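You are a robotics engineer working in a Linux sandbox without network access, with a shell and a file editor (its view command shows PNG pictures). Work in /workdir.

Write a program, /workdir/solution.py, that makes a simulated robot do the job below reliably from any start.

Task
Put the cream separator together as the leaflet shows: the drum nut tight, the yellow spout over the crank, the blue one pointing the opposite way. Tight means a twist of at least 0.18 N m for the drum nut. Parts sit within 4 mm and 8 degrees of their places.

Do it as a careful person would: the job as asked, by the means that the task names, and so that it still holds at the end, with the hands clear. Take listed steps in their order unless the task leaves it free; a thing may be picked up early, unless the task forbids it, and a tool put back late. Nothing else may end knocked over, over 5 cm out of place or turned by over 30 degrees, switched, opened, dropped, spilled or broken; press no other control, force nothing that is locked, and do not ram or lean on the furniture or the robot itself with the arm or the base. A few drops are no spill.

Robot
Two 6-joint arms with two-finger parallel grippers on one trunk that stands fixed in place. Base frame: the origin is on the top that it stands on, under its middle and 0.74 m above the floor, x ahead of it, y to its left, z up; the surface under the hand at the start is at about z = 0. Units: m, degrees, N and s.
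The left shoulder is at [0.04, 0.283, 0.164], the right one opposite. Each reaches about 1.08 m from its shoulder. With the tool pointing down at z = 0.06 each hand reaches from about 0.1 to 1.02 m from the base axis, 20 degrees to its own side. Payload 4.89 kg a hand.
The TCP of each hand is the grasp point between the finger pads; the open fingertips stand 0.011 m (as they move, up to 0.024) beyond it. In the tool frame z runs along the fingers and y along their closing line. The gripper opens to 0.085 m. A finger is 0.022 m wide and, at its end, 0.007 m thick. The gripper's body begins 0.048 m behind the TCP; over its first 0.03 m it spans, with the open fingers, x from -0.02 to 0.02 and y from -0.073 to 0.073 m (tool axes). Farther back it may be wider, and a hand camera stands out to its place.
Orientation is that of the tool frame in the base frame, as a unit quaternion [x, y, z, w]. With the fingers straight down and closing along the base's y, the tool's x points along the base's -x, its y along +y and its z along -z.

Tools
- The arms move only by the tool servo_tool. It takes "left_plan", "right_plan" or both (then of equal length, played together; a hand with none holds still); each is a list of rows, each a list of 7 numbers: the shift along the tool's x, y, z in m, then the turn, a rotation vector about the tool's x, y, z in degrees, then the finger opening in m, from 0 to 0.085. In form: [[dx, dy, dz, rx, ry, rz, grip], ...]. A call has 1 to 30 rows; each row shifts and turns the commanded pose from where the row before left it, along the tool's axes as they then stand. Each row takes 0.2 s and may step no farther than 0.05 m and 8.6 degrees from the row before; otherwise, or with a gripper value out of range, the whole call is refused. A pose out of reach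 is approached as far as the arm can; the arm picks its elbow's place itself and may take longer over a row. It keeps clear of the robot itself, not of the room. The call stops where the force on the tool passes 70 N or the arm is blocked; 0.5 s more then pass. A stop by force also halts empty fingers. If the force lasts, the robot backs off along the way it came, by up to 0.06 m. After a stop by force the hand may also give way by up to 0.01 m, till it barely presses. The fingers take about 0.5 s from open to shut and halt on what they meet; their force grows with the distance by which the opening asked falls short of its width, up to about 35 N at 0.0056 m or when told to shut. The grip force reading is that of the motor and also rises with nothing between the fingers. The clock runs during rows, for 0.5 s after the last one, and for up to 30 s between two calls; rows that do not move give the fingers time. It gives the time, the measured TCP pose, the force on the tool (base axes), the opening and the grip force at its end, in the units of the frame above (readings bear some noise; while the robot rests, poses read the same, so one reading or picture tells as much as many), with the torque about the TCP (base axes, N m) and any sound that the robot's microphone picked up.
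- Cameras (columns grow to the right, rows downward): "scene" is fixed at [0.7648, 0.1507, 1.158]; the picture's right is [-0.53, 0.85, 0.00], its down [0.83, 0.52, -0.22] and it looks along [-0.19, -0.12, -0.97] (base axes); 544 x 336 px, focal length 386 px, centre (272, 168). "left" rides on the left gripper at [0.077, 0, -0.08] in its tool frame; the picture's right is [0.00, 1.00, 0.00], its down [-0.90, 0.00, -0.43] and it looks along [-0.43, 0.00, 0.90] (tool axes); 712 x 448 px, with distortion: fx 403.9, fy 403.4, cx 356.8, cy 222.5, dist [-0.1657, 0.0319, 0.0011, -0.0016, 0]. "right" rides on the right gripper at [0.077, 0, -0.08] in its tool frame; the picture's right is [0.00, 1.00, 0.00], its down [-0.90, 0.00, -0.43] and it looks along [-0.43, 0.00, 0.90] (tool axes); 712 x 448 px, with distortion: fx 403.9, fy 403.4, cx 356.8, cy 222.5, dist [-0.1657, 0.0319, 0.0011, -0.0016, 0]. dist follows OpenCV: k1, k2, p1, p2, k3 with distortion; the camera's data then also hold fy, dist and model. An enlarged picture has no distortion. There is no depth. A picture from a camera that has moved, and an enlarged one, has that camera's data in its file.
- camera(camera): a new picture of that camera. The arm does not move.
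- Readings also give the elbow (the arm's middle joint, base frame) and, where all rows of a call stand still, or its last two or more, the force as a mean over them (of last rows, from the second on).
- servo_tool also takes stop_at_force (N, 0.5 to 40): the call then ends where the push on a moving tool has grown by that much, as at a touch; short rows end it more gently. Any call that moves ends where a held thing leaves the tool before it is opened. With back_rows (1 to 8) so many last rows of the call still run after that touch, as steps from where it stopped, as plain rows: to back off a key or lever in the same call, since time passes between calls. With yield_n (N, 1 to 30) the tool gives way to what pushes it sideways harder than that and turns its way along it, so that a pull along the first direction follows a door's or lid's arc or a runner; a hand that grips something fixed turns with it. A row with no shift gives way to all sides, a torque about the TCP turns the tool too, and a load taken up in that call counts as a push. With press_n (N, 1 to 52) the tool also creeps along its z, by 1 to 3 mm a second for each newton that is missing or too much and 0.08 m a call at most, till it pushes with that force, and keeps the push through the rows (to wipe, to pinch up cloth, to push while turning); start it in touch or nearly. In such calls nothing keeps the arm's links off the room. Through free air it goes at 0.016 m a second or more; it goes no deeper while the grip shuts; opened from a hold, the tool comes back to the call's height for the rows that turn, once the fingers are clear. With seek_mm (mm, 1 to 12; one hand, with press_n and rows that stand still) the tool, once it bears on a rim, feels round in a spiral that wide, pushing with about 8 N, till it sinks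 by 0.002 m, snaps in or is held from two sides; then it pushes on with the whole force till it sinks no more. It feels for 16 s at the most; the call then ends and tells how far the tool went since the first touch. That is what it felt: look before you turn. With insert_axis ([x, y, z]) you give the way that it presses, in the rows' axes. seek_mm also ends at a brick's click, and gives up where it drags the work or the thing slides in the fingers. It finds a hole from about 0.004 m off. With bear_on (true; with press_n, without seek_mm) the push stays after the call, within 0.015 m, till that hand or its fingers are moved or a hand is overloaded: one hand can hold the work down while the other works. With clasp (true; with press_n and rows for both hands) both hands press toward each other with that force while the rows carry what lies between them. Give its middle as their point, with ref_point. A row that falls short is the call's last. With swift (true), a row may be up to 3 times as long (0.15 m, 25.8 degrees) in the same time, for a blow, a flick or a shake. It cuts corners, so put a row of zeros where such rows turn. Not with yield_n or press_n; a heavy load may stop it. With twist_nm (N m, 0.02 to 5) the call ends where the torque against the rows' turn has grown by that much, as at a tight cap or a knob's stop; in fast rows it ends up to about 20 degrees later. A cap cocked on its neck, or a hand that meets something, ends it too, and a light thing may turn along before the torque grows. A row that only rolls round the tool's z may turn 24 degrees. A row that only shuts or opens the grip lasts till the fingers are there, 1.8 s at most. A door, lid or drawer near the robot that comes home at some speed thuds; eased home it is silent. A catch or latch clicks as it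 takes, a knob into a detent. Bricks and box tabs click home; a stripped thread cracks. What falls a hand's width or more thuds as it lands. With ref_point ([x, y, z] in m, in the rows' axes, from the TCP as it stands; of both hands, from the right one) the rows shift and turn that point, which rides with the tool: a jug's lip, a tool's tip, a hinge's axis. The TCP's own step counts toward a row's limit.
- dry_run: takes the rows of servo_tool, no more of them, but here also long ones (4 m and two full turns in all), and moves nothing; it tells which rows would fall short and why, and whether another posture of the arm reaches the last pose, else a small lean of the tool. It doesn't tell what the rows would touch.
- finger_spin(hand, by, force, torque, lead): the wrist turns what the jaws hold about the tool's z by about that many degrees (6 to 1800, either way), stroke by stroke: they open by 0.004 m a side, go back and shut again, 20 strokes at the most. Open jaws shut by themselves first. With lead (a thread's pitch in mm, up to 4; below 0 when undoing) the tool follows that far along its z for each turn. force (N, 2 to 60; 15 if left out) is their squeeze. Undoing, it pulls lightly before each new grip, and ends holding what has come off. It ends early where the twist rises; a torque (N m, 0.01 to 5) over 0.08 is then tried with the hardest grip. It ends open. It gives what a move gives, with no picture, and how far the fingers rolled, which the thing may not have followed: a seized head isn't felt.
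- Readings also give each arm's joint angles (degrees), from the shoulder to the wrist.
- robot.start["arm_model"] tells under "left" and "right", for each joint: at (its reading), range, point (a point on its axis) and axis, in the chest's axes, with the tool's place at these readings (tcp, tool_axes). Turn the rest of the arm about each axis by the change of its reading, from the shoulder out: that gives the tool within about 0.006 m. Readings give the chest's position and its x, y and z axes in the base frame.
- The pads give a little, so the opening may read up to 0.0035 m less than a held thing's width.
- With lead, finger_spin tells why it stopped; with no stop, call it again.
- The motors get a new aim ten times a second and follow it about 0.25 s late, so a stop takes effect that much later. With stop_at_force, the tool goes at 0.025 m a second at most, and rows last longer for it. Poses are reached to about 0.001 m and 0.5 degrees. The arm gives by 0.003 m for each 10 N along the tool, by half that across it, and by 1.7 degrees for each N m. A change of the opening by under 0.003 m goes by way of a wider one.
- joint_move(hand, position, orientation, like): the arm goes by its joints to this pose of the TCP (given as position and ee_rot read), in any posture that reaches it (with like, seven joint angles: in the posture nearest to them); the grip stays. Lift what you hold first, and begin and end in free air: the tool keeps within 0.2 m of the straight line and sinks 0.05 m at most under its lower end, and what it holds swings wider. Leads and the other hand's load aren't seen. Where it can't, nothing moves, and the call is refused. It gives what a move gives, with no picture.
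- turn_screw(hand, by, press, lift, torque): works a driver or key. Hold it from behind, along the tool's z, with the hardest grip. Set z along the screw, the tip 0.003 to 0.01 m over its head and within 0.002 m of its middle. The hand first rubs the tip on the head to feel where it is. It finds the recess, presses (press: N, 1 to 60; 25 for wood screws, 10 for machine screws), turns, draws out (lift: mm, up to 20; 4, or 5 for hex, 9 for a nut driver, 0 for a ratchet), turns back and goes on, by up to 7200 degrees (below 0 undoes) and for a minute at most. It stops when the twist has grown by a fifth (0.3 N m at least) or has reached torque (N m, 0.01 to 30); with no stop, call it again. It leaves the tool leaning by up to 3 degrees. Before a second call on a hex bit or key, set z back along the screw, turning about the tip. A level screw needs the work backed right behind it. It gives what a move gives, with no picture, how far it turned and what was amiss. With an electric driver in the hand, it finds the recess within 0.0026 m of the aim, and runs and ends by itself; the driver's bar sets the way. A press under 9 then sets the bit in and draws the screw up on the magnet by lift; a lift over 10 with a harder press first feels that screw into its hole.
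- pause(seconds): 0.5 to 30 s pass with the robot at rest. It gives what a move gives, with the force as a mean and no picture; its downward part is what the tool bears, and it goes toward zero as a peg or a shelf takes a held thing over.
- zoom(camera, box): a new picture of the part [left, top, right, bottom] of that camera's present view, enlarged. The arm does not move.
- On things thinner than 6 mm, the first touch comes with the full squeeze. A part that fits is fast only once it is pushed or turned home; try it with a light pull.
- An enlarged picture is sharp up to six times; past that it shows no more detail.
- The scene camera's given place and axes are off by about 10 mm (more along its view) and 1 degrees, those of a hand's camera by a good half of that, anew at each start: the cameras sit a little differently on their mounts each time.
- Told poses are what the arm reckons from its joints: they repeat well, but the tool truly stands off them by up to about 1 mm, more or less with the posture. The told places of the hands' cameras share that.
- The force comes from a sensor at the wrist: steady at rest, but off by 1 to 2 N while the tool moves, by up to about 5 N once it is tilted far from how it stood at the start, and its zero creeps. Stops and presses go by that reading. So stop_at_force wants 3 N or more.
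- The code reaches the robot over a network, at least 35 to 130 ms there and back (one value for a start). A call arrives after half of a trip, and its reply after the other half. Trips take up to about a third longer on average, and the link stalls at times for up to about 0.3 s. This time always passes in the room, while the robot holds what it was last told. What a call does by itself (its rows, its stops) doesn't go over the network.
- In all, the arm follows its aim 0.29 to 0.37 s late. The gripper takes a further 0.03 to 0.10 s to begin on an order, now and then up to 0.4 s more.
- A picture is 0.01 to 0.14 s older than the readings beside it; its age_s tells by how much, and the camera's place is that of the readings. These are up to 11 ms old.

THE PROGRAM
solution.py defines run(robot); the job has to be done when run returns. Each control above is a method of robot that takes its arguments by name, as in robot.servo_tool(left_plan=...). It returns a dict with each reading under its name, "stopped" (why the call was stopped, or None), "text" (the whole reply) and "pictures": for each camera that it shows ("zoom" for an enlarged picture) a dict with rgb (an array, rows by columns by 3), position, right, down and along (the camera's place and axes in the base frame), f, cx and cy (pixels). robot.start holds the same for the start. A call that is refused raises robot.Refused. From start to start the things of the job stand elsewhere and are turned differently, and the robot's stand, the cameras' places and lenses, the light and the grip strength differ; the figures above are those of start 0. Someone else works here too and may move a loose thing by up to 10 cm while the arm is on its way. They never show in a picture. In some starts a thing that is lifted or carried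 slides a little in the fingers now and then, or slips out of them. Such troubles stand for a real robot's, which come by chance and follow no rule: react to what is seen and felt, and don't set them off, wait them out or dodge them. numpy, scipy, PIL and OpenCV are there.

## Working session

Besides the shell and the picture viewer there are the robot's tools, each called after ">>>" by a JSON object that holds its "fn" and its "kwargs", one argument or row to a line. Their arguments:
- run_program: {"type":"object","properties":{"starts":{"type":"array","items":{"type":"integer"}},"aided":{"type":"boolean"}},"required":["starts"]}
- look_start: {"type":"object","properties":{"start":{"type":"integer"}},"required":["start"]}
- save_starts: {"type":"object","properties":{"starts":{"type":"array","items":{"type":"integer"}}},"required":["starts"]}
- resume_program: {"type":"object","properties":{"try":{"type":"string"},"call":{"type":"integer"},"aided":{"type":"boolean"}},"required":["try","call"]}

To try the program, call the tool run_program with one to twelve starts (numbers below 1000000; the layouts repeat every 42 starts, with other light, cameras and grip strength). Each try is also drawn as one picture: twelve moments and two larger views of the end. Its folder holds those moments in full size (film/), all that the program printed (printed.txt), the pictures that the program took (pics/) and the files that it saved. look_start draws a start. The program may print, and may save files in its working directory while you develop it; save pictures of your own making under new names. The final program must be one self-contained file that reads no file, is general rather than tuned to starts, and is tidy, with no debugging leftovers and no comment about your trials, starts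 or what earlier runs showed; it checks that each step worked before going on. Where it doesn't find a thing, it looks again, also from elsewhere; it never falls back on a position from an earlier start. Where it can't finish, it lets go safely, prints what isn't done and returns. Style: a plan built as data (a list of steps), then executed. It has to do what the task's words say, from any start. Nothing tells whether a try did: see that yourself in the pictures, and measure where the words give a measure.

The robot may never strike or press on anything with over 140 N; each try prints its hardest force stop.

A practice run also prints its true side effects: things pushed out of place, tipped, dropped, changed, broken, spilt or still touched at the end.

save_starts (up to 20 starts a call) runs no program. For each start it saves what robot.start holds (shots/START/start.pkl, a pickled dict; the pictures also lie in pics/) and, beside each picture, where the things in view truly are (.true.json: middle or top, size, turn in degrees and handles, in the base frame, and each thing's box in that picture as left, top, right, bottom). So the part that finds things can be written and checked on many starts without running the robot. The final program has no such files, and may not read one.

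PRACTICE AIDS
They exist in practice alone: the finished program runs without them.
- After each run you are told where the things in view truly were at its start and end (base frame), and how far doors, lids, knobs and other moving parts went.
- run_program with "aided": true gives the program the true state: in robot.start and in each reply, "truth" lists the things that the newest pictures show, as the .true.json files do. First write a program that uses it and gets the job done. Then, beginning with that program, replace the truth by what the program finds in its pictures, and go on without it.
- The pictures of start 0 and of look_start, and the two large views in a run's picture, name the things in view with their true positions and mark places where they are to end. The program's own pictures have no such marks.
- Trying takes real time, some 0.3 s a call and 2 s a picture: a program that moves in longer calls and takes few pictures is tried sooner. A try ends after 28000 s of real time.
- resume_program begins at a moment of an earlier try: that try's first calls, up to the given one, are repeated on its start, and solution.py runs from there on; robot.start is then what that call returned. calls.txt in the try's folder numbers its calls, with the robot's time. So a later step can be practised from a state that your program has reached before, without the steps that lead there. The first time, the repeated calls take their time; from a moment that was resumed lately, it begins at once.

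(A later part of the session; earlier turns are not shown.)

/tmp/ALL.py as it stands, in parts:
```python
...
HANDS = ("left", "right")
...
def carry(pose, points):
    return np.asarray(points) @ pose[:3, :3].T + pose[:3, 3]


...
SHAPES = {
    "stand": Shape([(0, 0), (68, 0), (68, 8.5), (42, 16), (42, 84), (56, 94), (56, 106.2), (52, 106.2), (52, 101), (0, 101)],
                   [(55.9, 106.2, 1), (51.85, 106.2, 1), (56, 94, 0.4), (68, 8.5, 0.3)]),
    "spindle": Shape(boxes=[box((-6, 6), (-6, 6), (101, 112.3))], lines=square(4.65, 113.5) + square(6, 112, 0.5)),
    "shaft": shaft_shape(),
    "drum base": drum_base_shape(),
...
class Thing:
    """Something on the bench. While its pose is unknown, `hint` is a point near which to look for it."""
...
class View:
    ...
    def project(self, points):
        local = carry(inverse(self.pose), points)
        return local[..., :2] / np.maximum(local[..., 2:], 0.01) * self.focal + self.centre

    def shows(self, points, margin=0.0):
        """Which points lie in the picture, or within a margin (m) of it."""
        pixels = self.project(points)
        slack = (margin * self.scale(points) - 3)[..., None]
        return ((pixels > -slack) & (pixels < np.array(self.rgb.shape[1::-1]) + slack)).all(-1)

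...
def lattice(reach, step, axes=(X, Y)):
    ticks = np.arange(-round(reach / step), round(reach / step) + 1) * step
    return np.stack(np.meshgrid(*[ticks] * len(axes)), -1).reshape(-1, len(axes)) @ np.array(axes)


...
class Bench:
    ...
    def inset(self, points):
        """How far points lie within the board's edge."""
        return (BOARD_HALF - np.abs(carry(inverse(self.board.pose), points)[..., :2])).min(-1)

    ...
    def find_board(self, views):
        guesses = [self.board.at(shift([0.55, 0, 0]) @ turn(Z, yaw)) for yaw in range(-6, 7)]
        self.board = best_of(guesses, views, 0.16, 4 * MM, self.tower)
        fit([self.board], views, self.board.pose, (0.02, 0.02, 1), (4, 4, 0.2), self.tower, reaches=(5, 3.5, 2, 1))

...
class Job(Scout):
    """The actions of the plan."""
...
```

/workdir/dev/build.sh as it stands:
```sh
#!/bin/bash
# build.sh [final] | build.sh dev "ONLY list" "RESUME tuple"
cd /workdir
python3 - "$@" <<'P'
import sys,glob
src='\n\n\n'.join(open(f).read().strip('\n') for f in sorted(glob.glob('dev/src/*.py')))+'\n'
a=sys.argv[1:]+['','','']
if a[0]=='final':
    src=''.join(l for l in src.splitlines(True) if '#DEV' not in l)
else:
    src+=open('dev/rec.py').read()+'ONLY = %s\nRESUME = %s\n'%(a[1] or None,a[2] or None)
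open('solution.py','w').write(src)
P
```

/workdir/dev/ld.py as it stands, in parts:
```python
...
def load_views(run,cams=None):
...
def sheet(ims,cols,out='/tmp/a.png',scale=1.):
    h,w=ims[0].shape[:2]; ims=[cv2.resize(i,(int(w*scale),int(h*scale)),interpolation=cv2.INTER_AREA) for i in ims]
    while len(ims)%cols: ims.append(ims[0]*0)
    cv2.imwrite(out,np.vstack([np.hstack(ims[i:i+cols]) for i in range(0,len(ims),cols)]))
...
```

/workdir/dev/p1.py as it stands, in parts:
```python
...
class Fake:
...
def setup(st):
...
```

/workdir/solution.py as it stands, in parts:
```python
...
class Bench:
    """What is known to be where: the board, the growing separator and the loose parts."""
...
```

View /tmp/a.png

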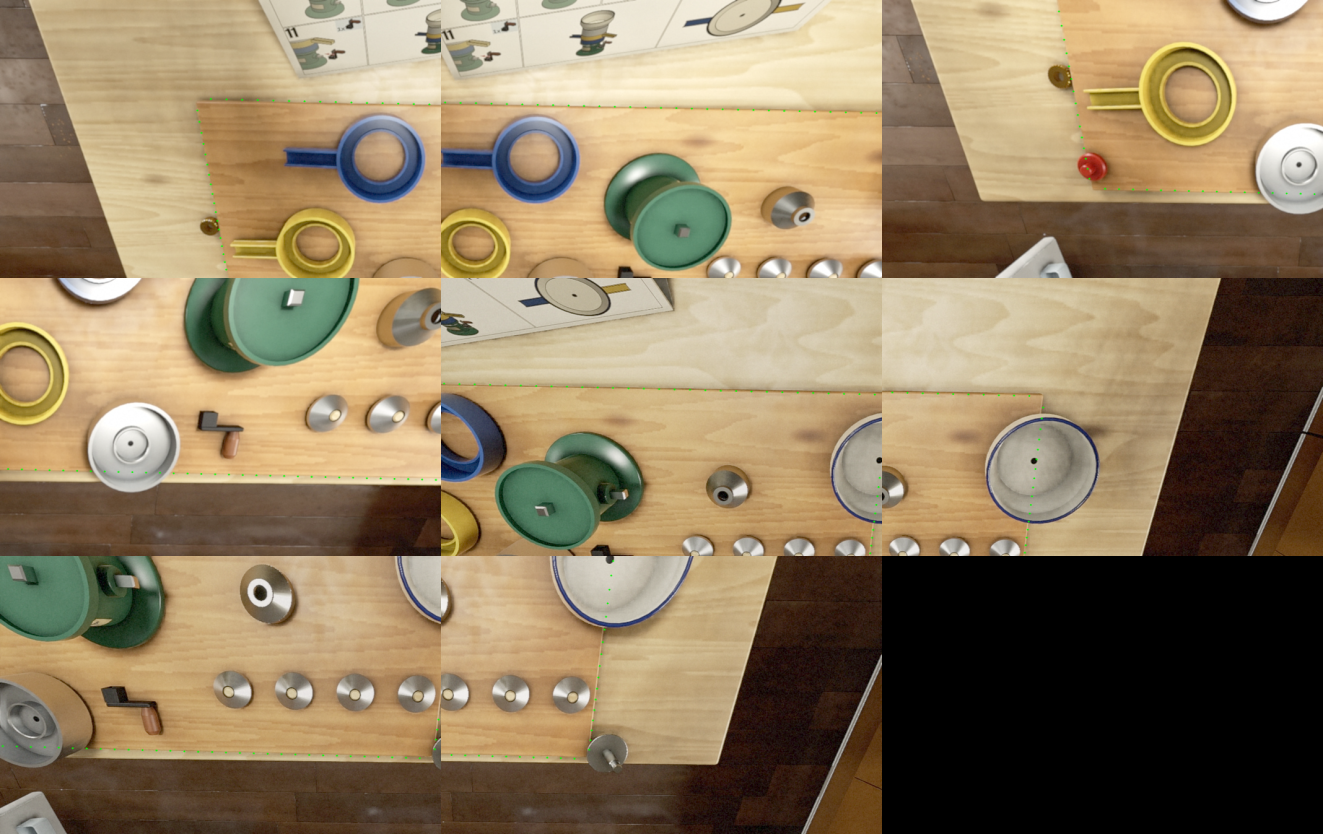

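View /tmp/b.png

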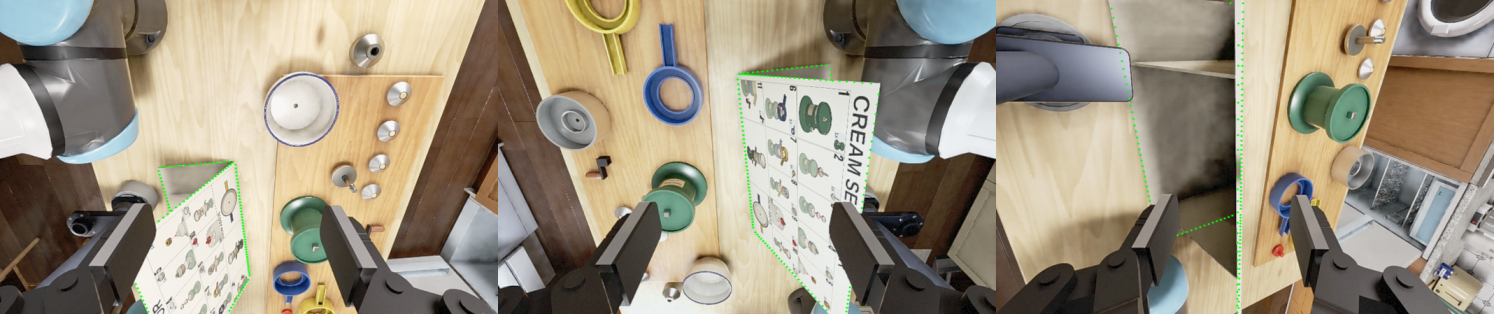

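```bash
cd /workdir; dev/build.sh dev "['none']"; cat >> solution.py <<'E'
Bench.search = lambda *a, **k: False
CLOSING = []
SURE = 0.15
E
```

```text
(no output)
```

>>> {"fn": "run_program", "kwargs": {
  "starts": [43,47,48,49,53,54,56,57,60,61],
  "aided": true
}}

```text
start 43: the program ran to its end; ended at 87 s after 46 calls; force stops 0; side effects: none; picture: runs/014_start43/film.png
truly, at the start (base frame, m): separator stand middle [0.431, -0.034, 0.071], turned -90.0 degrees; drum base middle [0.481, 0.097, 0.055], turned 156.0 degrees; cone disc middle [0.596, 0.081, 0.028], turned 90.0 degrees; cone disc middle [0.596, 0.161, 0.028], turned 90.0 degrees; cone disc middle [0.597, 0.241, 0.028], turned 90.0 degrees; cone disc middle [0.597, 0.321, 0.028], turned 90.0 degrees; drum hood middle [0.383, 0.142, 0.036], turned -26.0 degrees; skim milk spout middle [0.419, -0.258, 0.033], turned -90.0 degrees; cream spout middle [0.518, -0.354, 0.033], turned 90.0 degrees; float chamber middle [0.659, -0.201, 0.042], turned 10.0 degrees; milk float middle [0.633, -0.457, 0.028], turned -72.0 degrees; separator milk bowl middle [0.413, 0.308, 0.046], turned 180.0 degrees; separator crank middle [0.626, -0.055, 0.023], turned 90.0 degrees; drum nut middle [0.605, -0.379, 0.021], turned 63.0 degrees; cream separator leaflet middle [0.213, -0.14, 0.133], turned 91.0 degrees; separator board middle [0.52, -0.054, 0.019], turned 90.0 degrees
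truly, at the end (base frame, m): separator stand middle [0.431, -0.034, 0.071], turned -90.0 degrees; drum base middle [0.481, 0.097, 0.055], turned 156.0 degrees; cone disc middle [0.596, 0.081, 0.028], turned 90.0 degrees; cone disc middle [0.596, 0.161, 0.028], turned 90.0 degrees; cone disc middle [0.597, 0.241, 0.028], turned 90.0 degrees; cone disc middle [0.597, 0.321, 0.028], turned 90.0 degrees; drum hood middle [0.383, 0.142, 0.036], turned -26.0 degrees; skim milk spout middle [0.419, -0.258, 0.033], turned -90.0 degrees; cream spout middle [0.518, -0.354, 0.033], turned 90.0 degrees; float chamber middle [0.659, -0.201, 0.042], turned 10.0 degrees; milk float middle [0.633, -0.457, 0.028], turned -72.0 degrees; separator milk bowl middle [0.413, 0.308, 0.046], turned 180.0 degrees; separator crank middle [0.626, -0.055, 0.023], turned 90.0 degrees; drum nut middle [0.605, -0.379, 0.021], turned 63.0 degrees; cream separator leaflet middle [0.221, -0.003, 0.133], turned 90.0 degrees
The cream separator is put together.
REAL 139 s, in calls 134 s

start 47: the program ran to its end; ended at 69 s after 37 calls; force stops 0; side effects: none; picture: runs/014_start47/film.png
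truly, at the start (base frame, m): separator stand middle [0.476, 0.08, 0.071], turned -9.0 degrees; drum base middle [0.564, 0.503, 0.041], turned 92.0 degrees; cone disc middle [0.595, 0.185, 0.028], turned 90.0 degrees; cone disc middle [0.595, 0.265, 0.028], turned 90.0 degrees; cone disc middle [0.595, 0.345, 0.028], turned 90.0 degrees; cone disc middle [0.595, 0.425, 0.028], turned 90.0 degrees; drum hood middle [0.661, 0.229, 0.036], turned 2.0 degrees; skim milk spout middle [0.42, -0.155, 0.033], turned -90.0 degrees; cream spout middle [0.52, -0.25, 0.033], turned 90.0 degrees; float chamber middle [0.584, -0.085, 0.042], turned -84.0 degrees; milk float middle [0.7, -0.335, 0.021], turned 132.0 degrees; separator milk bowl middle [0.36, 0.39, 0.046], turned -168.0 degrees; separator crank middle [0.626, 0.049, 0.023], turned 90.0 degrees; drum nut middle [0.683, -0.237, 0.021], turned 174.0 degrees; separator board middle [0.52, 0.05, 0.019], turned 90.0 degrees
truly, at the end (base frame, m): separator stand middle [0.476, 0.08, 0.071], turned -9.0 degrees; drum base middle [0.564, 0.503, 0.041], turned 92.0 degrees; cone disc middle [0.595, 0.185, 0.028], turned 90.0 degrees; cone disc middle [0.595, 0.265, 0.028], turned 90.0 degrees; cone disc middle [0.595, 0.345, 0.028], turned 90.0 degrees; cone disc middle [0.595, 0.425, 0.028], turned 90.0 degrees; drum hood middle [0.661, 0.229, 0.036], turned 2.0 degrees; skim milk spout middle [0.42, -0.155, 0.033], turned -90.0 degrees; cream spout middle [0.52, -0.25, 0.033], turned 90.0 degrees; float chamber middle [0.584, -0.085, 0.042], turned -84.0 degrees; milk float middle [0.7, -0.335, 0.021], turned 132.0 degrees; separator milk bowl middle [0.36, 0.39, 0.046], turned -168.0 degrees; separator crank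 middle [0.626, 0.049, 0.023], turned 90.0 degrees; drum nut middle [0.683, -0.237, 0.021], turned 174.0 degrees; cream separator leaflet middle [0.219, 0.016, 0.133], turned 91.0 degrees
The cream separator is put together.
REAL 110 s, in calls 104 s

start 48: the program ran to its end; ended at 70 s after 37 calls; force stops 0; side effects: none; picture: runs/014_start48/film.png
truly, at the start (base frame, m): separator stand middle [0.482, -0.046, 0.071], turned 90.0 degrees; drum base middle [0.503, 0.078, 0.055], turned 146.0 degrees; cone disc middle [0.598, 0.086, 0.028], turned 90.0 degrees; cone disc middle [0.599, 0.166, 0.028], turned 90.0 degrees; cone disc middle [0.599, 0.246, 0.028], turned 90.0 degrees; cone disc middle [0.6, 0.326, 0.028], turned 90.0 degrees; drum hood middle [0.369, 0.115, 0.036], turned 3.0 degrees; skim milk spout middle [0.42, -0.252, 0.033], turned -90.0 degrees; cream spout middle [0.52, -0.348, 0.033], turned 90.0 degrees; float chamber middle [0.606, -0.209, 0.042], turned 90.0 degrees; milk float middle [0.407, -0.388, 0.028], turned -44.0 degrees; separator milk bowl middle [0.391, 0.298, 0.046], turned -4.0 degrees; separator crank middle [0.628, -0.05, 0.023], turned 90.0 degrees; drum nut middle [0.699, -0.322, 0.013], turned 104.0 degrees; separator board middle [0.522, -0.048, 0.019], turned 90.0 degrees
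truly, at the end (base frame, m): separator stand middle [0.482, -0.046, 0.071], turned 90.0 degrees; drum base middle [0.503, 0.078, 0.055], turned 146.0 degrees; cone disc middle [0.598, 0.086, 0.028], turned 90.0 degrees; cone disc middle [0.599, 0.166, 0.028], turned 90.0 degrees; cone disc middle [0.599, 0.246, 0.028], turned 90.0 degrees; cone disc middle [0.6, 0.326, 0.028], turned 90.0 degrees; drum hood middle [0.369, 0.115, 0.036], turned 3.0 degrees; skim milk spout middle [0.42, -0.252, 0.033], turned -90.0 degrees; cream spout middle [0.52, -0.348, 0.033], turned 90.0 degrees; float chamber middle [0.606, -0.209, 0.042], turned 90.0 degrees; milk float middle [0.407, -0.388, 0.028], turned -44.0 degrees; separator milk bowl middle [0.391, 0.298, 0.046], turned -4.0 degrees; separator crank middle [0.628, -0.05, 0.023], turned 90.0 degrees; drum nut middle [0.699, -0.322, 0.013], turned 104.0 degrees; cream separator leaflet middle [0.219, -0.004, 0.133], turned 89.0 degrees
The cream separator is put together.
REAL 114 s, in calls 105 s

start 49: the program ran to its end; ended at 73 s after 37 calls; force stops 0; side effects: none; picture: runs/014_start49/film.png
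truly, at the start (base frame, m): separator stand middle [0.491, -0.023, 0.071], turned 90.0 degrees; drum base middle [0.682, 0.247, 0.055], turned -160.0 degrees; cone disc middle [0.607, 0.11, 0.028], turned 90.0 degrees; cone disc middle [0.608, 0.19, 0.028], turned 90.0 degrees; cone disc middle [0.608, 0.27, 0.028], turned 90.0 degrees; cone disc middle [0.609, 0.35, 0.028], turned 90.0 degrees; drum hood middle [0.69, 0.109, 0.036], turned -178.0 degrees; skim milk spout middle [0.43, -0.229, 0.033], turned -90.0 degrees; cream spout middle [0.53, -0.325, 0.033], turned 90.0 degrees; float chamber middle [0.616, -0.185, 0.042], turned 90.0 degrees; milk float middle [0.574, -0.494, 0.014], turned -56.0 degrees; separator milk bowl middle [0.351, 0.291, 0.043], turned -72.0 degrees; separator crank middle [0.637, -0.026, 0.023], turned 90.0 degrees; drum nut middle [0.71, -0.103, 0.007], turned -170.0 degrees; separator board middle [0.531, -0.025, 0.019], turned 90.0 degrees; cream separator leaflet middle [0.212, -0.141, 0.133], turned 89.0 degrees
truly, at the end (base frame, m): separator stand middle [0.491, -0.023, 0.071], turned 90.0 degrees; drum base middle [0.682, 0.247, 0.055], turned -160.0 degrees; cone disc middle [0.607, 0.11, 0.028], turned 90.0 degrees; cone disc middle [0.608, 0.19, 0.028], turned 90.0 degrees; cone disc middle [0.608, 0.27, 0.028], turned 90.0 degrees; cone disc middle [0.609, 0.35, 0.028], turned 90.0 degrees; drum hood middle [0.69, 0.109, 0.036], turned -178.0 degrees; skim milk spout middle [0.43, -0.229, 0.033], turned -90.0 degrees; cream spout middle [0.53, -0.325, 0.033], turned 90.0 degrees; float chamber middle [0.616, -0.185, 0.042], turned 90.0 degrees; milk float middle [0.574, -0.494, 0.014], turned -56.0 degrees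; separator milk bowl middle [0.351, 0.291, 0.043], turned -72.0 degrees; separator crank middle [0.637, -0.026, 0.023], turned 90.0 degrees; drum nut middle [0.71, -0.103, 0.007], turned -170.0 degrees; cream separator leaflet middle [0.219, -0.008, 0.133], turned 89.0 degrees
The cream separator is put together.
REAL 118 s, in calls 110 s

start 53: the program ran to its end; ended at 84 s after 46 calls; force stops 0; side effects: none; picture: runs/014_start53/film.png
truly, at the start (base frame, m): separator stand middle [0.479, 0.014, 0.071], turned 92.0 degrees; drum base middle [0.674, 0.226, 0.055], turned -42.0 degrees; cone disc middle [0.59, 0.151, 0.028], turned 92.0 degrees; cone disc middle [0.587, 0.231, 0.028], turned 92.0 degrees; cone disc middle [0.585, 0.311, 0.028], turned 92.0 degrees; cone disc middle [0.582, 0.391, 0.028], turned 92.0 degrees; drum hood middle [0.389, 0.175, 0.036], turned 92.0 degrees; skim milk spout middle [0.426, -0.194, 0.033], turned -88.0 degrees; cream spout middle [0.529, -0.286, 0.033], turned 92.0 degrees; float chamber middle [0.63, -0.1, 0.042], turned -83.0 degrees; milk float middle [0.624, -0.372, 0.028], turned -95.0 degrees; separator milk bowl middle [0.407, 0.316, 0.046], turned 4.0 degrees; separator crank middle [0.625, 0.016, 0.023], turned 92.0 degrees; drum nut middle [0.597, -0.453, 0.007], turned -35.0 degrees; separator board middle [0.519, 0.014, 0.019], turned 92.0 degrees; cream separator leaflet middle [0.211, -0.031, 0.133], turned 90.0 degrees
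truly, at the end (base frame, m): separator stand middle [0.479, 0.014, 0.071], turned 92.0 degrees; drum base middle [0.674, 0.226, 0.055], turned -42.0 degrees; cone disc middle [0.59, 0.151, 0.028], turned 92.0 degrees; cone disc middle [0.587, 0.231, 0.028], turned 92.0 degrees; cone disc middle [0.585, 0.311, 0.028], turned 92.0 degrees; cone disc middle [0.582, 0.391, 0.028], turned 92.0 degrees; drum hood middle [0.389, 0.175, 0.036], turned 92.0 degrees; skim milk spout middle [0.426, -0.194, 0.033], turned -88.0 degrees; cream spout middle [0.529, -0.286, 0.033], turned 92.0 degrees; float chamber middle [0.63, -0.1, 0.042], turned -83.0 degrees; milk float middle [0.624, -0.372, 0.028], turned -95.0 degrees; separator milk bowl middle [0.407, 0.316, 0.046], turned 4.0 degrees; separator crank middle [0.625, 0.016, 0.023], turned 92.0 degrees; drum nut middle [0.597, -0.453, 0.007], turned -35.0 degrees; cream separator leaflet middle [0.209, -0.006, 0.133], turned 89.0 degrees
The cream separator is put together.
REAL 132 s, in calls 124 s

start 54: the program ran to its end; ended at 71 s after 37 calls; force stops 0; side effects: none; picture: runs/014_start54/film.png
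truly, at the start (base frame, m): separator stand middle [0.535, 0.012, 0.071], turned 90.0 degrees; drum base middle [0.431, 0.246, 0.055], turned 108.0 degrees; cone disc middle [0.65, 0.146, 0.028], turned 90.0 degrees; cone disc middle [0.65, 0.226, 0.028], turned 90.0 degrees; cone disc middle [0.65, 0.306, 0.028], turned 90.0 degrees; cone disc middle [0.649, 0.386, 0.028], turned 90.0 degrees; drum hood middle [0.425, 0.125, 0.036], turned -87.0 degrees; skim milk spout middle [0.475, -0.194, 0.033], turned -90.0 degrees; cream spout middle [0.576, -0.289, 0.033], turned 90.0 degrees; float chamber middle [0.66, -0.149, 0.042], turned 90.0 degrees; milk float middle [0.674, -0.454, 0.014], turned -56.0 degrees; separator milk bowl middle [0.508, 0.372, 0.046], turned -92.0 degrees; separator crank middle [0.681, 0.01, 0.023], turned 90.0 degrees; drum nut middle [0.737, -0.299, 0.021], turned 87.0 degrees; separator board middle [0.575, 0.011, 0.019], turned 90.0 degrees
truly, at the end (base frame, m): separator stand middle [0.535, 0.012, 0.071], turned 90.0 degrees; drum base middle [0.431, 0.246, 0.055], turned 108.0 degrees; cone disc middle [0.65, 0.146, 0.028], turned 90.0 degrees; cone disc middle [0.65, 0.226, 0.028], turned 90.0 degrees; cone disc middle [0.65, 0.306, 0.028], turned 90.0 degrees; cone disc middle [0.649, 0.386, 0.028], turned 90.0 degrees; drum hood middle [0.425, 0.125, 0.036], turned -87.0 degrees; skim milk spout middle [0.475, -0.194, 0.033], turned -90.0 degrees; cream spout middle [0.576, -0.289, 0.033], turned 90.0 degrees; float chamber middle [0.66, -0.149, 0.042], turned 90.0 degrees; milk float middle [0.674, -0.454, 0.014], turned -56.0 degrees; separator milk bowl middle [0.508, 0.372, 0.046], turned -92.0 degrees; separator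 crank middle [0.681, 0.01, 0.023], turned 90.0 degrees; drum nut middle [0.737, -0.299, 0.021], turned 87.0 degrees; cream separator leaflet middle [0.27, -0.001, 0.133], turned 90.0 degrees
The cream separator is put together.
REAL 121 s, in calls 111 s

start 56: the program ran to its end; ended at 69 s after 37 calls; force stops 0; side effects: none; picture: runs/014_start56/film.png
truly, at the start (base frame, m): separator stand middle [0.504, -0.038, 0.071], turned -106.0 degrees; drum base middle [0.554, 0.338, 0.055], turned -73.0 degrees; cone disc middle [0.646, 0.109, 0.028], turned 89.0 degrees; cone disc middle [0.648, 0.189, 0.028], turned 89.0 degrees; cone disc middle [0.65, 0.269, 0.028], turned 89.0 degrees; cone disc middle [0.651, 0.349, 0.028], turned 89.0 degrees; drum hood middle [0.428, 0.146, 0.036], turned -178.0 degrees; skim milk spout middle [0.465, -0.228, 0.033], turned -91.0 degrees; cream spout middle [0.563, -0.325, 0.033], turned 89.0 degrees; float chamber middle [0.707, -0.149, 0.042], turned 166.0 degrees; milk float middle [0.693, -0.359, 0.028], turned 134.0 degrees; separator milk bowl middle [0.397, 0.335, 0.043], turned -168.0 degrees; separator crank middle [0.675, -0.028, 0.023], turned 89.0 degrees; drum nut middle [0.633, -0.453, 0.007], turned 146.0 degrees; separator board middle [0.569, -0.025, 0.019], turned 89.0 degrees; cream separator leaflet middle [0.233, -0.044, 0.133], turned 81.0 degrees
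truly, at the end (base frame, m): separator stand middle [0.504, -0.038, 0.071], turned -106.0 degrees; drum base middle [0.554, 0.338, 0.055], turned -73.0 degrees; cone disc middle [0.646, 0.109, 0.028], turned 89.0 degrees; cone disc middle [0.648, 0.189, 0.028], turned 89.0 degrees; cone disc middle [0.65, 0.269, 0.028], turned 89.0 degrees; cone disc middle [0.651, 0.349, 0.028], turned 89.0 degrees; drum hood middle [0.428, 0.146, 0.036], turned -178.0 degrees; skim milk spout middle [0.465, -0.228, 0.033], turned -91.0 degrees; cream spout middle [0.563, -0.325, 0.033], turned 89.0 degrees; float chamber middle [0.707, -0.149, 0.042], turned 166.0 degrees; milk float middle [0.693, -0.359, 0.028], turned 134.0 degrees; separator milk bowl middle [0.397, 0.335, 0.043], turned -168.0 degrees; separator crank middle [0.675, -0.028, 0.023], turned 89.0 degrees; drum nut middle [0.633, -0.453, 0.007], turned 146.0 degrees; cream separator leaflet middle [0.261, -0.003, 0.133], turned 90.0 degrees
The cream separator is put together.
REAL 109 s, in calls 103 s

start 57: the program ran to its end; ended at 72 s after 37 calls; force stops 0; side effects: none; picture: runs/014_start57/film.png
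truly, at the start (base frame, m): separator stand middle [0.533, 0.014, 0.071], turned 89.0 degrees; drum base middle [0.744, 0.39, 0.055], turned -63.0 degrees; cone disc middle [0.651, 0.145, 0.028], turned 89.0 degrees; cone disc middle [0.652, 0.225, 0.028], turned 89.0 degrees; cone disc middle [0.654, 0.305, 0.028], turned 89.0 degrees; cone disc middle [0.655, 0.385, 0.028], turned 89.0 degrees; drum hood middle [0.457, 0.158, 0.036], turned -144.0 degrees; skim milk spout middle [0.469, -0.192, 0.033], turned -91.0 degrees; cream spout middle [0.568, -0.289, 0.033], turned 89.0 degrees; float chamber middle [0.655, -0.15, 0.042], turned 89.0 degrees; milk float middle [0.72, -0.284, 0.028], turned 141.0 degrees; separator milk bowl middle [0.493, 0.289, 0.046], turned -5.0 degrees; separator crank middle [0.679, 0.008, 0.023], turned 89.0 degrees; drum nut middle [0.698, -0.395, 0.021], turned -177.0 degrees; cream separator leaflet middle [0.241, -0.037, 0.133], turned 83.0 degrees; separator board middle [0.573, 0.011, 0.019], turned 89.0 degrees
truly, at the end (base frame, m): separator stand middle [0.533, 0.014, 0.071], turned 89.0 degrees; drum base middle [0.744, 0.39, 0.055], turned -63.0 degrees; cone disc middle [0.651, 0.145, 0.028], turned 89.0 degrees; cone disc middle [0.652, 0.225, 0.028], turned 89.0 degrees; cone disc middle [0.654, 0.305, 0.028], turned 89.0 degrees; cone disc middle [0.655, 0.385, 0.028], turned 89.0 degrees; drum hood middle [0.457, 0.158, 0.036], turned -144.0 degrees; skim milk spout middle [0.469, -0.192, 0.033], turned -91.0 degrees; cream spout middle [0.568, -0.289, 0.033], turned 89.0 degrees; float chamber middle [0.655, -0.15, 0.042], turned 89.0 degrees; milk float middle [0.72, -0.284, 0.028], turned 141.0 degrees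; separator milk bowl middle [0.493, 0.289, 0.046], turned -5.0 degrees; separator crank middle [0.679, 0.008, 0.023], turned 89.0 degrees; drum nut middle [0.698, -0.395, 0.021], turned -177.0 degrees; cream separator leaflet middle [0.26, -0.001, 0.133], turned 90.0 degrees
The cream separator is put together.
REAL 121 s, in calls 112 s

start 60: the program ran to its end; ended at 71 s after 37 calls; force stops 0; side effects: none; picture: runs/014_start60/film.png
truly, at the start (base frame, m): separator stand middle [0.54, -0.062, 0.071], turned 90.0 degrees; drum base middle [0.726, 0.071, 0.055], turned 96.0 degrees; cone disc middle [0.654, 0.073, 0.028], turned 90.0 degrees; cone disc middle [0.654, 0.153, 0.028], turned 90.0 degrees; cone disc middle [0.653, 0.233, 0.028], turned 90.0 degrees; cone disc middle [0.653, 0.313, 0.028], turned 90.0 degrees; drum hood middle [0.425, 0.006, 0.036], turned -84.0 degrees; skim milk spout middle [0.48, -0.268, 0.033], turned -90.0 degrees; cream spout middle [0.581, -0.363, 0.033], turned 90.0 degrees; float chamber middle [0.665, -0.222, 0.042], turned 90.0 degrees; milk float middle [0.693, -0.487, 0.021], turned -14.0 degrees; separator milk bowl middle [0.448, 0.297, 0.046], turned -170.0 degrees; separator crank middle [0.686, -0.063, 0.023], turned 90.0 degrees; drum nut middle [0.759, -0.192, 0.007], turned 48.0 degrees
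truly, at the end (base frame, m): separator stand middle [0.54, -0.062, 0.071], turned 90.0 degrees; drum base middle [0.726, 0.071, 0.055], turned 96.0 degrees; cone disc middle [0.654, 0.073, 0.028], turned 90.0 degrees; cone disc middle [0.654, 0.153, 0.028], turned 90.0 degrees; cone disc middle [0.653, 0.233, 0.028], turned 90.0 degrees; cone disc middle [0.653, 0.313, 0.028], turned 90.0 degrees; drum hood middle [0.425, 0.006, 0.036], turned -84.0 degrees; skim milk spout middle [0.48, -0.268, 0.033], turned -90.0 degrees; cream spout middle [0.581, -0.363, 0.033], turned 90.0 degrees; float chamber middle [0.665, -0.222, 0.042], turned 90.0 degrees; milk float middle [0.693, -0.487, 0.021], turned -14.0 degrees; separator milk bowl middle [0.448, 0.297, 0.046], turned -170.0 degrees; separator crank middle [0.686, -0.063, 0.023], turned 90.0 degrees; drum nut middle [0.759, -0.192, 0.007], turned 48.0 degrees; cream separator leaflet middle [0.271, -0.001, 0.133], turned 90.0 degrees
The cream separator is put together.
REAL 111 s, in calls 105 s

start 61: the program ran to its end; ended at 72 s after 37 calls; force stops 0; side effects: none; picture: runs/014_start61/film.png
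truly, at the start (base frame, m): separator stand middle [0.482, -0.015, 0.071], turned 99.0 degrees; drum base middle [0.497, 0.127, 0.055], turned 89.0 degrees; cone disc middle [0.606, 0.095, 0.028], turned 89.0 degrees; cone disc middle [0.608, 0.175, 0.028], turned 89.0 degrees; cone disc middle [0.609, 0.255, 0.028], turned 89.0 degrees; cone disc middle [0.611, 0.335, 0.028], turned 89.0 degrees; drum hood middle [0.407, 0.128, 0.036], turned 89.0 degrees; skim milk spout middle [0.425, -0.242, 0.033], turned -91.0 degrees; cream spout middle [0.59, -0.314, 0.033], turned 95.0 degrees; float chamber middle [0.651, -0.144, 0.042], turned 88.0 degrees; milk float middle [0.536, -0.17, 0.028], turned -79.0 degrees; separator milk bowl middle [0.404, 0.277, 0.046], turned 13.0 degrees; separator crank middle [0.635, -0.042, 0.023], turned 89.0 degrees; drum nut middle [0.697, -0.445, 0.014], turned -58.0 degrees; separator board middle [0.529, -0.039, 0.019], turned 89.0 degrees; cream separator leaflet middle [0.196, -0.129, 0.133], turned 96.0 degrees
truly, at the end (base frame, m): separator stand middle [0.482, -0.015, 0.071], turned 99.0 degrees; drum base middle [0.497, 0.127, 0.055], turned 89.0 degrees; cone disc middle [0.606, 0.095, 0.028], turned 89.0 degrees; cone disc middle [0.608, 0.175, 0.028], turned 89.0 degrees; cone disc middle [0.609, 0.255, 0.028], turned 89.0 degrees; cone disc middle [0.611, 0.335, 0.028], turned 89.0 degrees; drum hood middle [0.407, 0.128, 0.036], turned 89.0 degrees; skim milk spout middle [0.425, -0.242, 0.033], turned -91.0 degrees; cream spout middle [0.59, -0.314, 0.033], turned 95.0 degrees; float chamber middle [0.651, -0.144, 0.042], turned 88.0 degrees; milk float middle [0.536, -0.17, 0.028], turned -79.0 degrees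; separator milk bowl middle [0.404, 0.277, 0.046], turned 13.0 degrees; separator crank middle [0.635, -0.042, 0.023], turned 89.0 degrees; drum nut middle [0.697, -0.445, 0.014], turned -58.0 degrees; cream separator leaflet middle [0.221, 0.001, 0.133], turned 90.0 degrees
The cream separator is put together.
REAL 124 s, in calls 116 s
```

```bash
cd /workdir
cat > dev/s0.py <<'E'
exec(open('/workdir/dev/p1.py').read().split("if __name__")[0])
def load(run):
    V,cams,T,L=load_views(run); S=pickle.load(open(f'/workdir/runs/{run}/states.pkl','rb')); s=[v for k,v in S.items() if isinstance(k,str)]; s=s[1] if len(s)>1 else s[0]
    for h,a in zip(HANDS,s['arms']): cams[h].mount=a[0]
    st=int(run.split('start')[1])%42; true=setup(st); job=Job(Fake(st)); job.stand.pose=s['tower'][0][2]; job.bench.tower=[job.stand]+[Thing(k,SHAPES[k],job.stand.pose) for k in('spindle','shaft')]
    R=[v for v in V if v.hand=='right']; Lf=[v for v in V if v.hand=='left']
    return job,true,R,Lf,V
RUNS=sorted(r.split('/')[-1] for r in glob.glob('/workdir/runs/01[34]_*'))+['009_start2','009_start4','010_start9','012_start16','012_start3']
E
cat > /tmp/c.py <<'E'
exec(open('/workdir/dev/s0.py').read())
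ims=[]
for run in RUNS:
    job,true,R,Lf,V=load(run); views=R[:4]+Lf[:4]; o=''
    job.bench.find_board(views); b=true.bench.board
    print(run,((job.bench.board.pose-b.pose)[:2,3]*1000).round(), [l.split('leaflet leaflet')[1][-12:] for l in open(f'/workdir/runs/{run}/notes.txt').read().split('\n') if 'leaflet leaflet' in l][:4],end=' ')
    for vs in (R[:4],Lf[:4]):
        ins=carry(b.pose,lattice(.4,.01)); d=true.bench.inset(ins); 
        def ch(P):
            c=np.vstack([v.rgb[tuple(v.project(P[v.shows(P)]).astype(int).T[::-1])] for v in vs])+3.
            c=np.log(c[:,:2]/c[:,1:]); return np.median(c,0)
        print(ch(ins[d>.01]+.014*Z),ch(ins[(d<-.01)&(d>-.04)&(ins[:,0]<.6)]),end=' ')
    print(); ims.append(R[0].rgb[:,:,::-1])
sheet(ims,6,scale=.3)
E
python3 /tmp/c.py
```

```text
013_start0 [  3. 187.] [' [0.41 1.57]', ' [0.4  0.62]', ' [0.43 0.54]', ' [0.43 0.64]'] [0.29 0.55] [0.1  0.27] [0.29 0.56] [0.1  0.27] 
013_start8 [-1. -0.] [' [0.35 1.5 ]', ' [0.26 0.63]', ' [0.36 1.5 ]', ' [0.26 0.63]'] [0.17 0.4 ] [0.05 0.16] [0.22 0.44] [0.08 0.16] 
014_start43 [1. 1.] [' [0.31 1.6 ]', ' [0.33 0.57]', ' [0.41 0.7 ]', ' [0.36 0.61]'] [0.31 0.55] [0.13 0.28] [0.25 0.5 ] [0.07 0.23] 
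014_start47 [ 2. -0.] [' [0.17 1.58]', ' [0.24 0.73]', ' [0.19 0.68]'] [0.23 0.5 ] [0.08 0.23] [0.22 0.51] [0.09 0.26] 
014_start48 [-0.  1.] [' [0.33 1.53]', ' [0.4  0.58]', ' [0.42 0.59]'] [0.25 0.47] [0.06 0.22] [0.21 0.44] [0.04 0.17] 
014_start49 [ 0. -0.] [' [0.28 1.61]', ' [0.33 0.61]', ' [0.33 0.62]'] [0.28 0.52] [0.1  0.26] [0.25 0.52] [0.06 0.2 ] 
014_start53 [-0. -3.] [' [0.35 1.55]', ' [0.4  0.56]', '.3 [0.5 0.6]', ' [0.4  0.58]'] [0.21 0.46] [0.07 0.2 ] [0.2  0.45] [0.06 0.23] 
014_start54 [-2.  1.] [' [0.39 1.54]', ' [0.44 0.65]', ' [0.45 0.65]'] [0.21 0.43] [0.06 0.24] [0.26 0.48] [0.1  0.28] 
014_start56 [-0.  1.] [' [0.35 1.52]', ' [0.34 0.63]', ' [0.25 0.65]'] [0.27 0.51] [0.09 0.3 ] [0.3  0.55] [0.1 0.3] 
014_start57 [1. 1.] [' [0.39 1.58]', ' [0.33 0.63]', ' [0.27 0.64]'] [0.28 0.55] [0.11 0.33] [0.24 0.51] [0.08 0.32] 
014_start60 [-1.  0.] [' [0.34 1.66]', ' [0.28 0.72]', ' [0.33 0.71]'] [0.27 0.54] [0.1  0.32] [0.25 0.54] [0.07 0.32] 
014_start61 [-2. -1.] [' [0.38 1.52]', ' [0.23 0.7 ]', ' [0.3  0.68]'] [0.27 0.47] [0.09 0.26] [0.29 0.57] [0.1  0.31] 
009_start2 [ 0. -1.] [' ] t0.0 y6.0'] [0.24 0.46] [0.08 0.22] [0.22 0.42] [0.06 0.19] 
009_start4 [ 0. -2.] [' ] t0.0 y0.0'] [0.27 0.43] [0.09 0.24] [0.3  0.47] [0.1  0.23] 
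010_start9 [-0. -1.] ['] t0.0 y-4.0'] [0.3  0.58] [0.11 0.32] [0.29 0.56] [0.1  0.29] Traceback (most recent call last):
  File "/tmp/c.py", line 4, in <module>
    job,true,R,Lf,V=load(run); views=R[:4]+Lf[:4]; o=''
                    ~~~~^^^^^
  File "<string>", line 3, in load
IndexError: list index out of range
```

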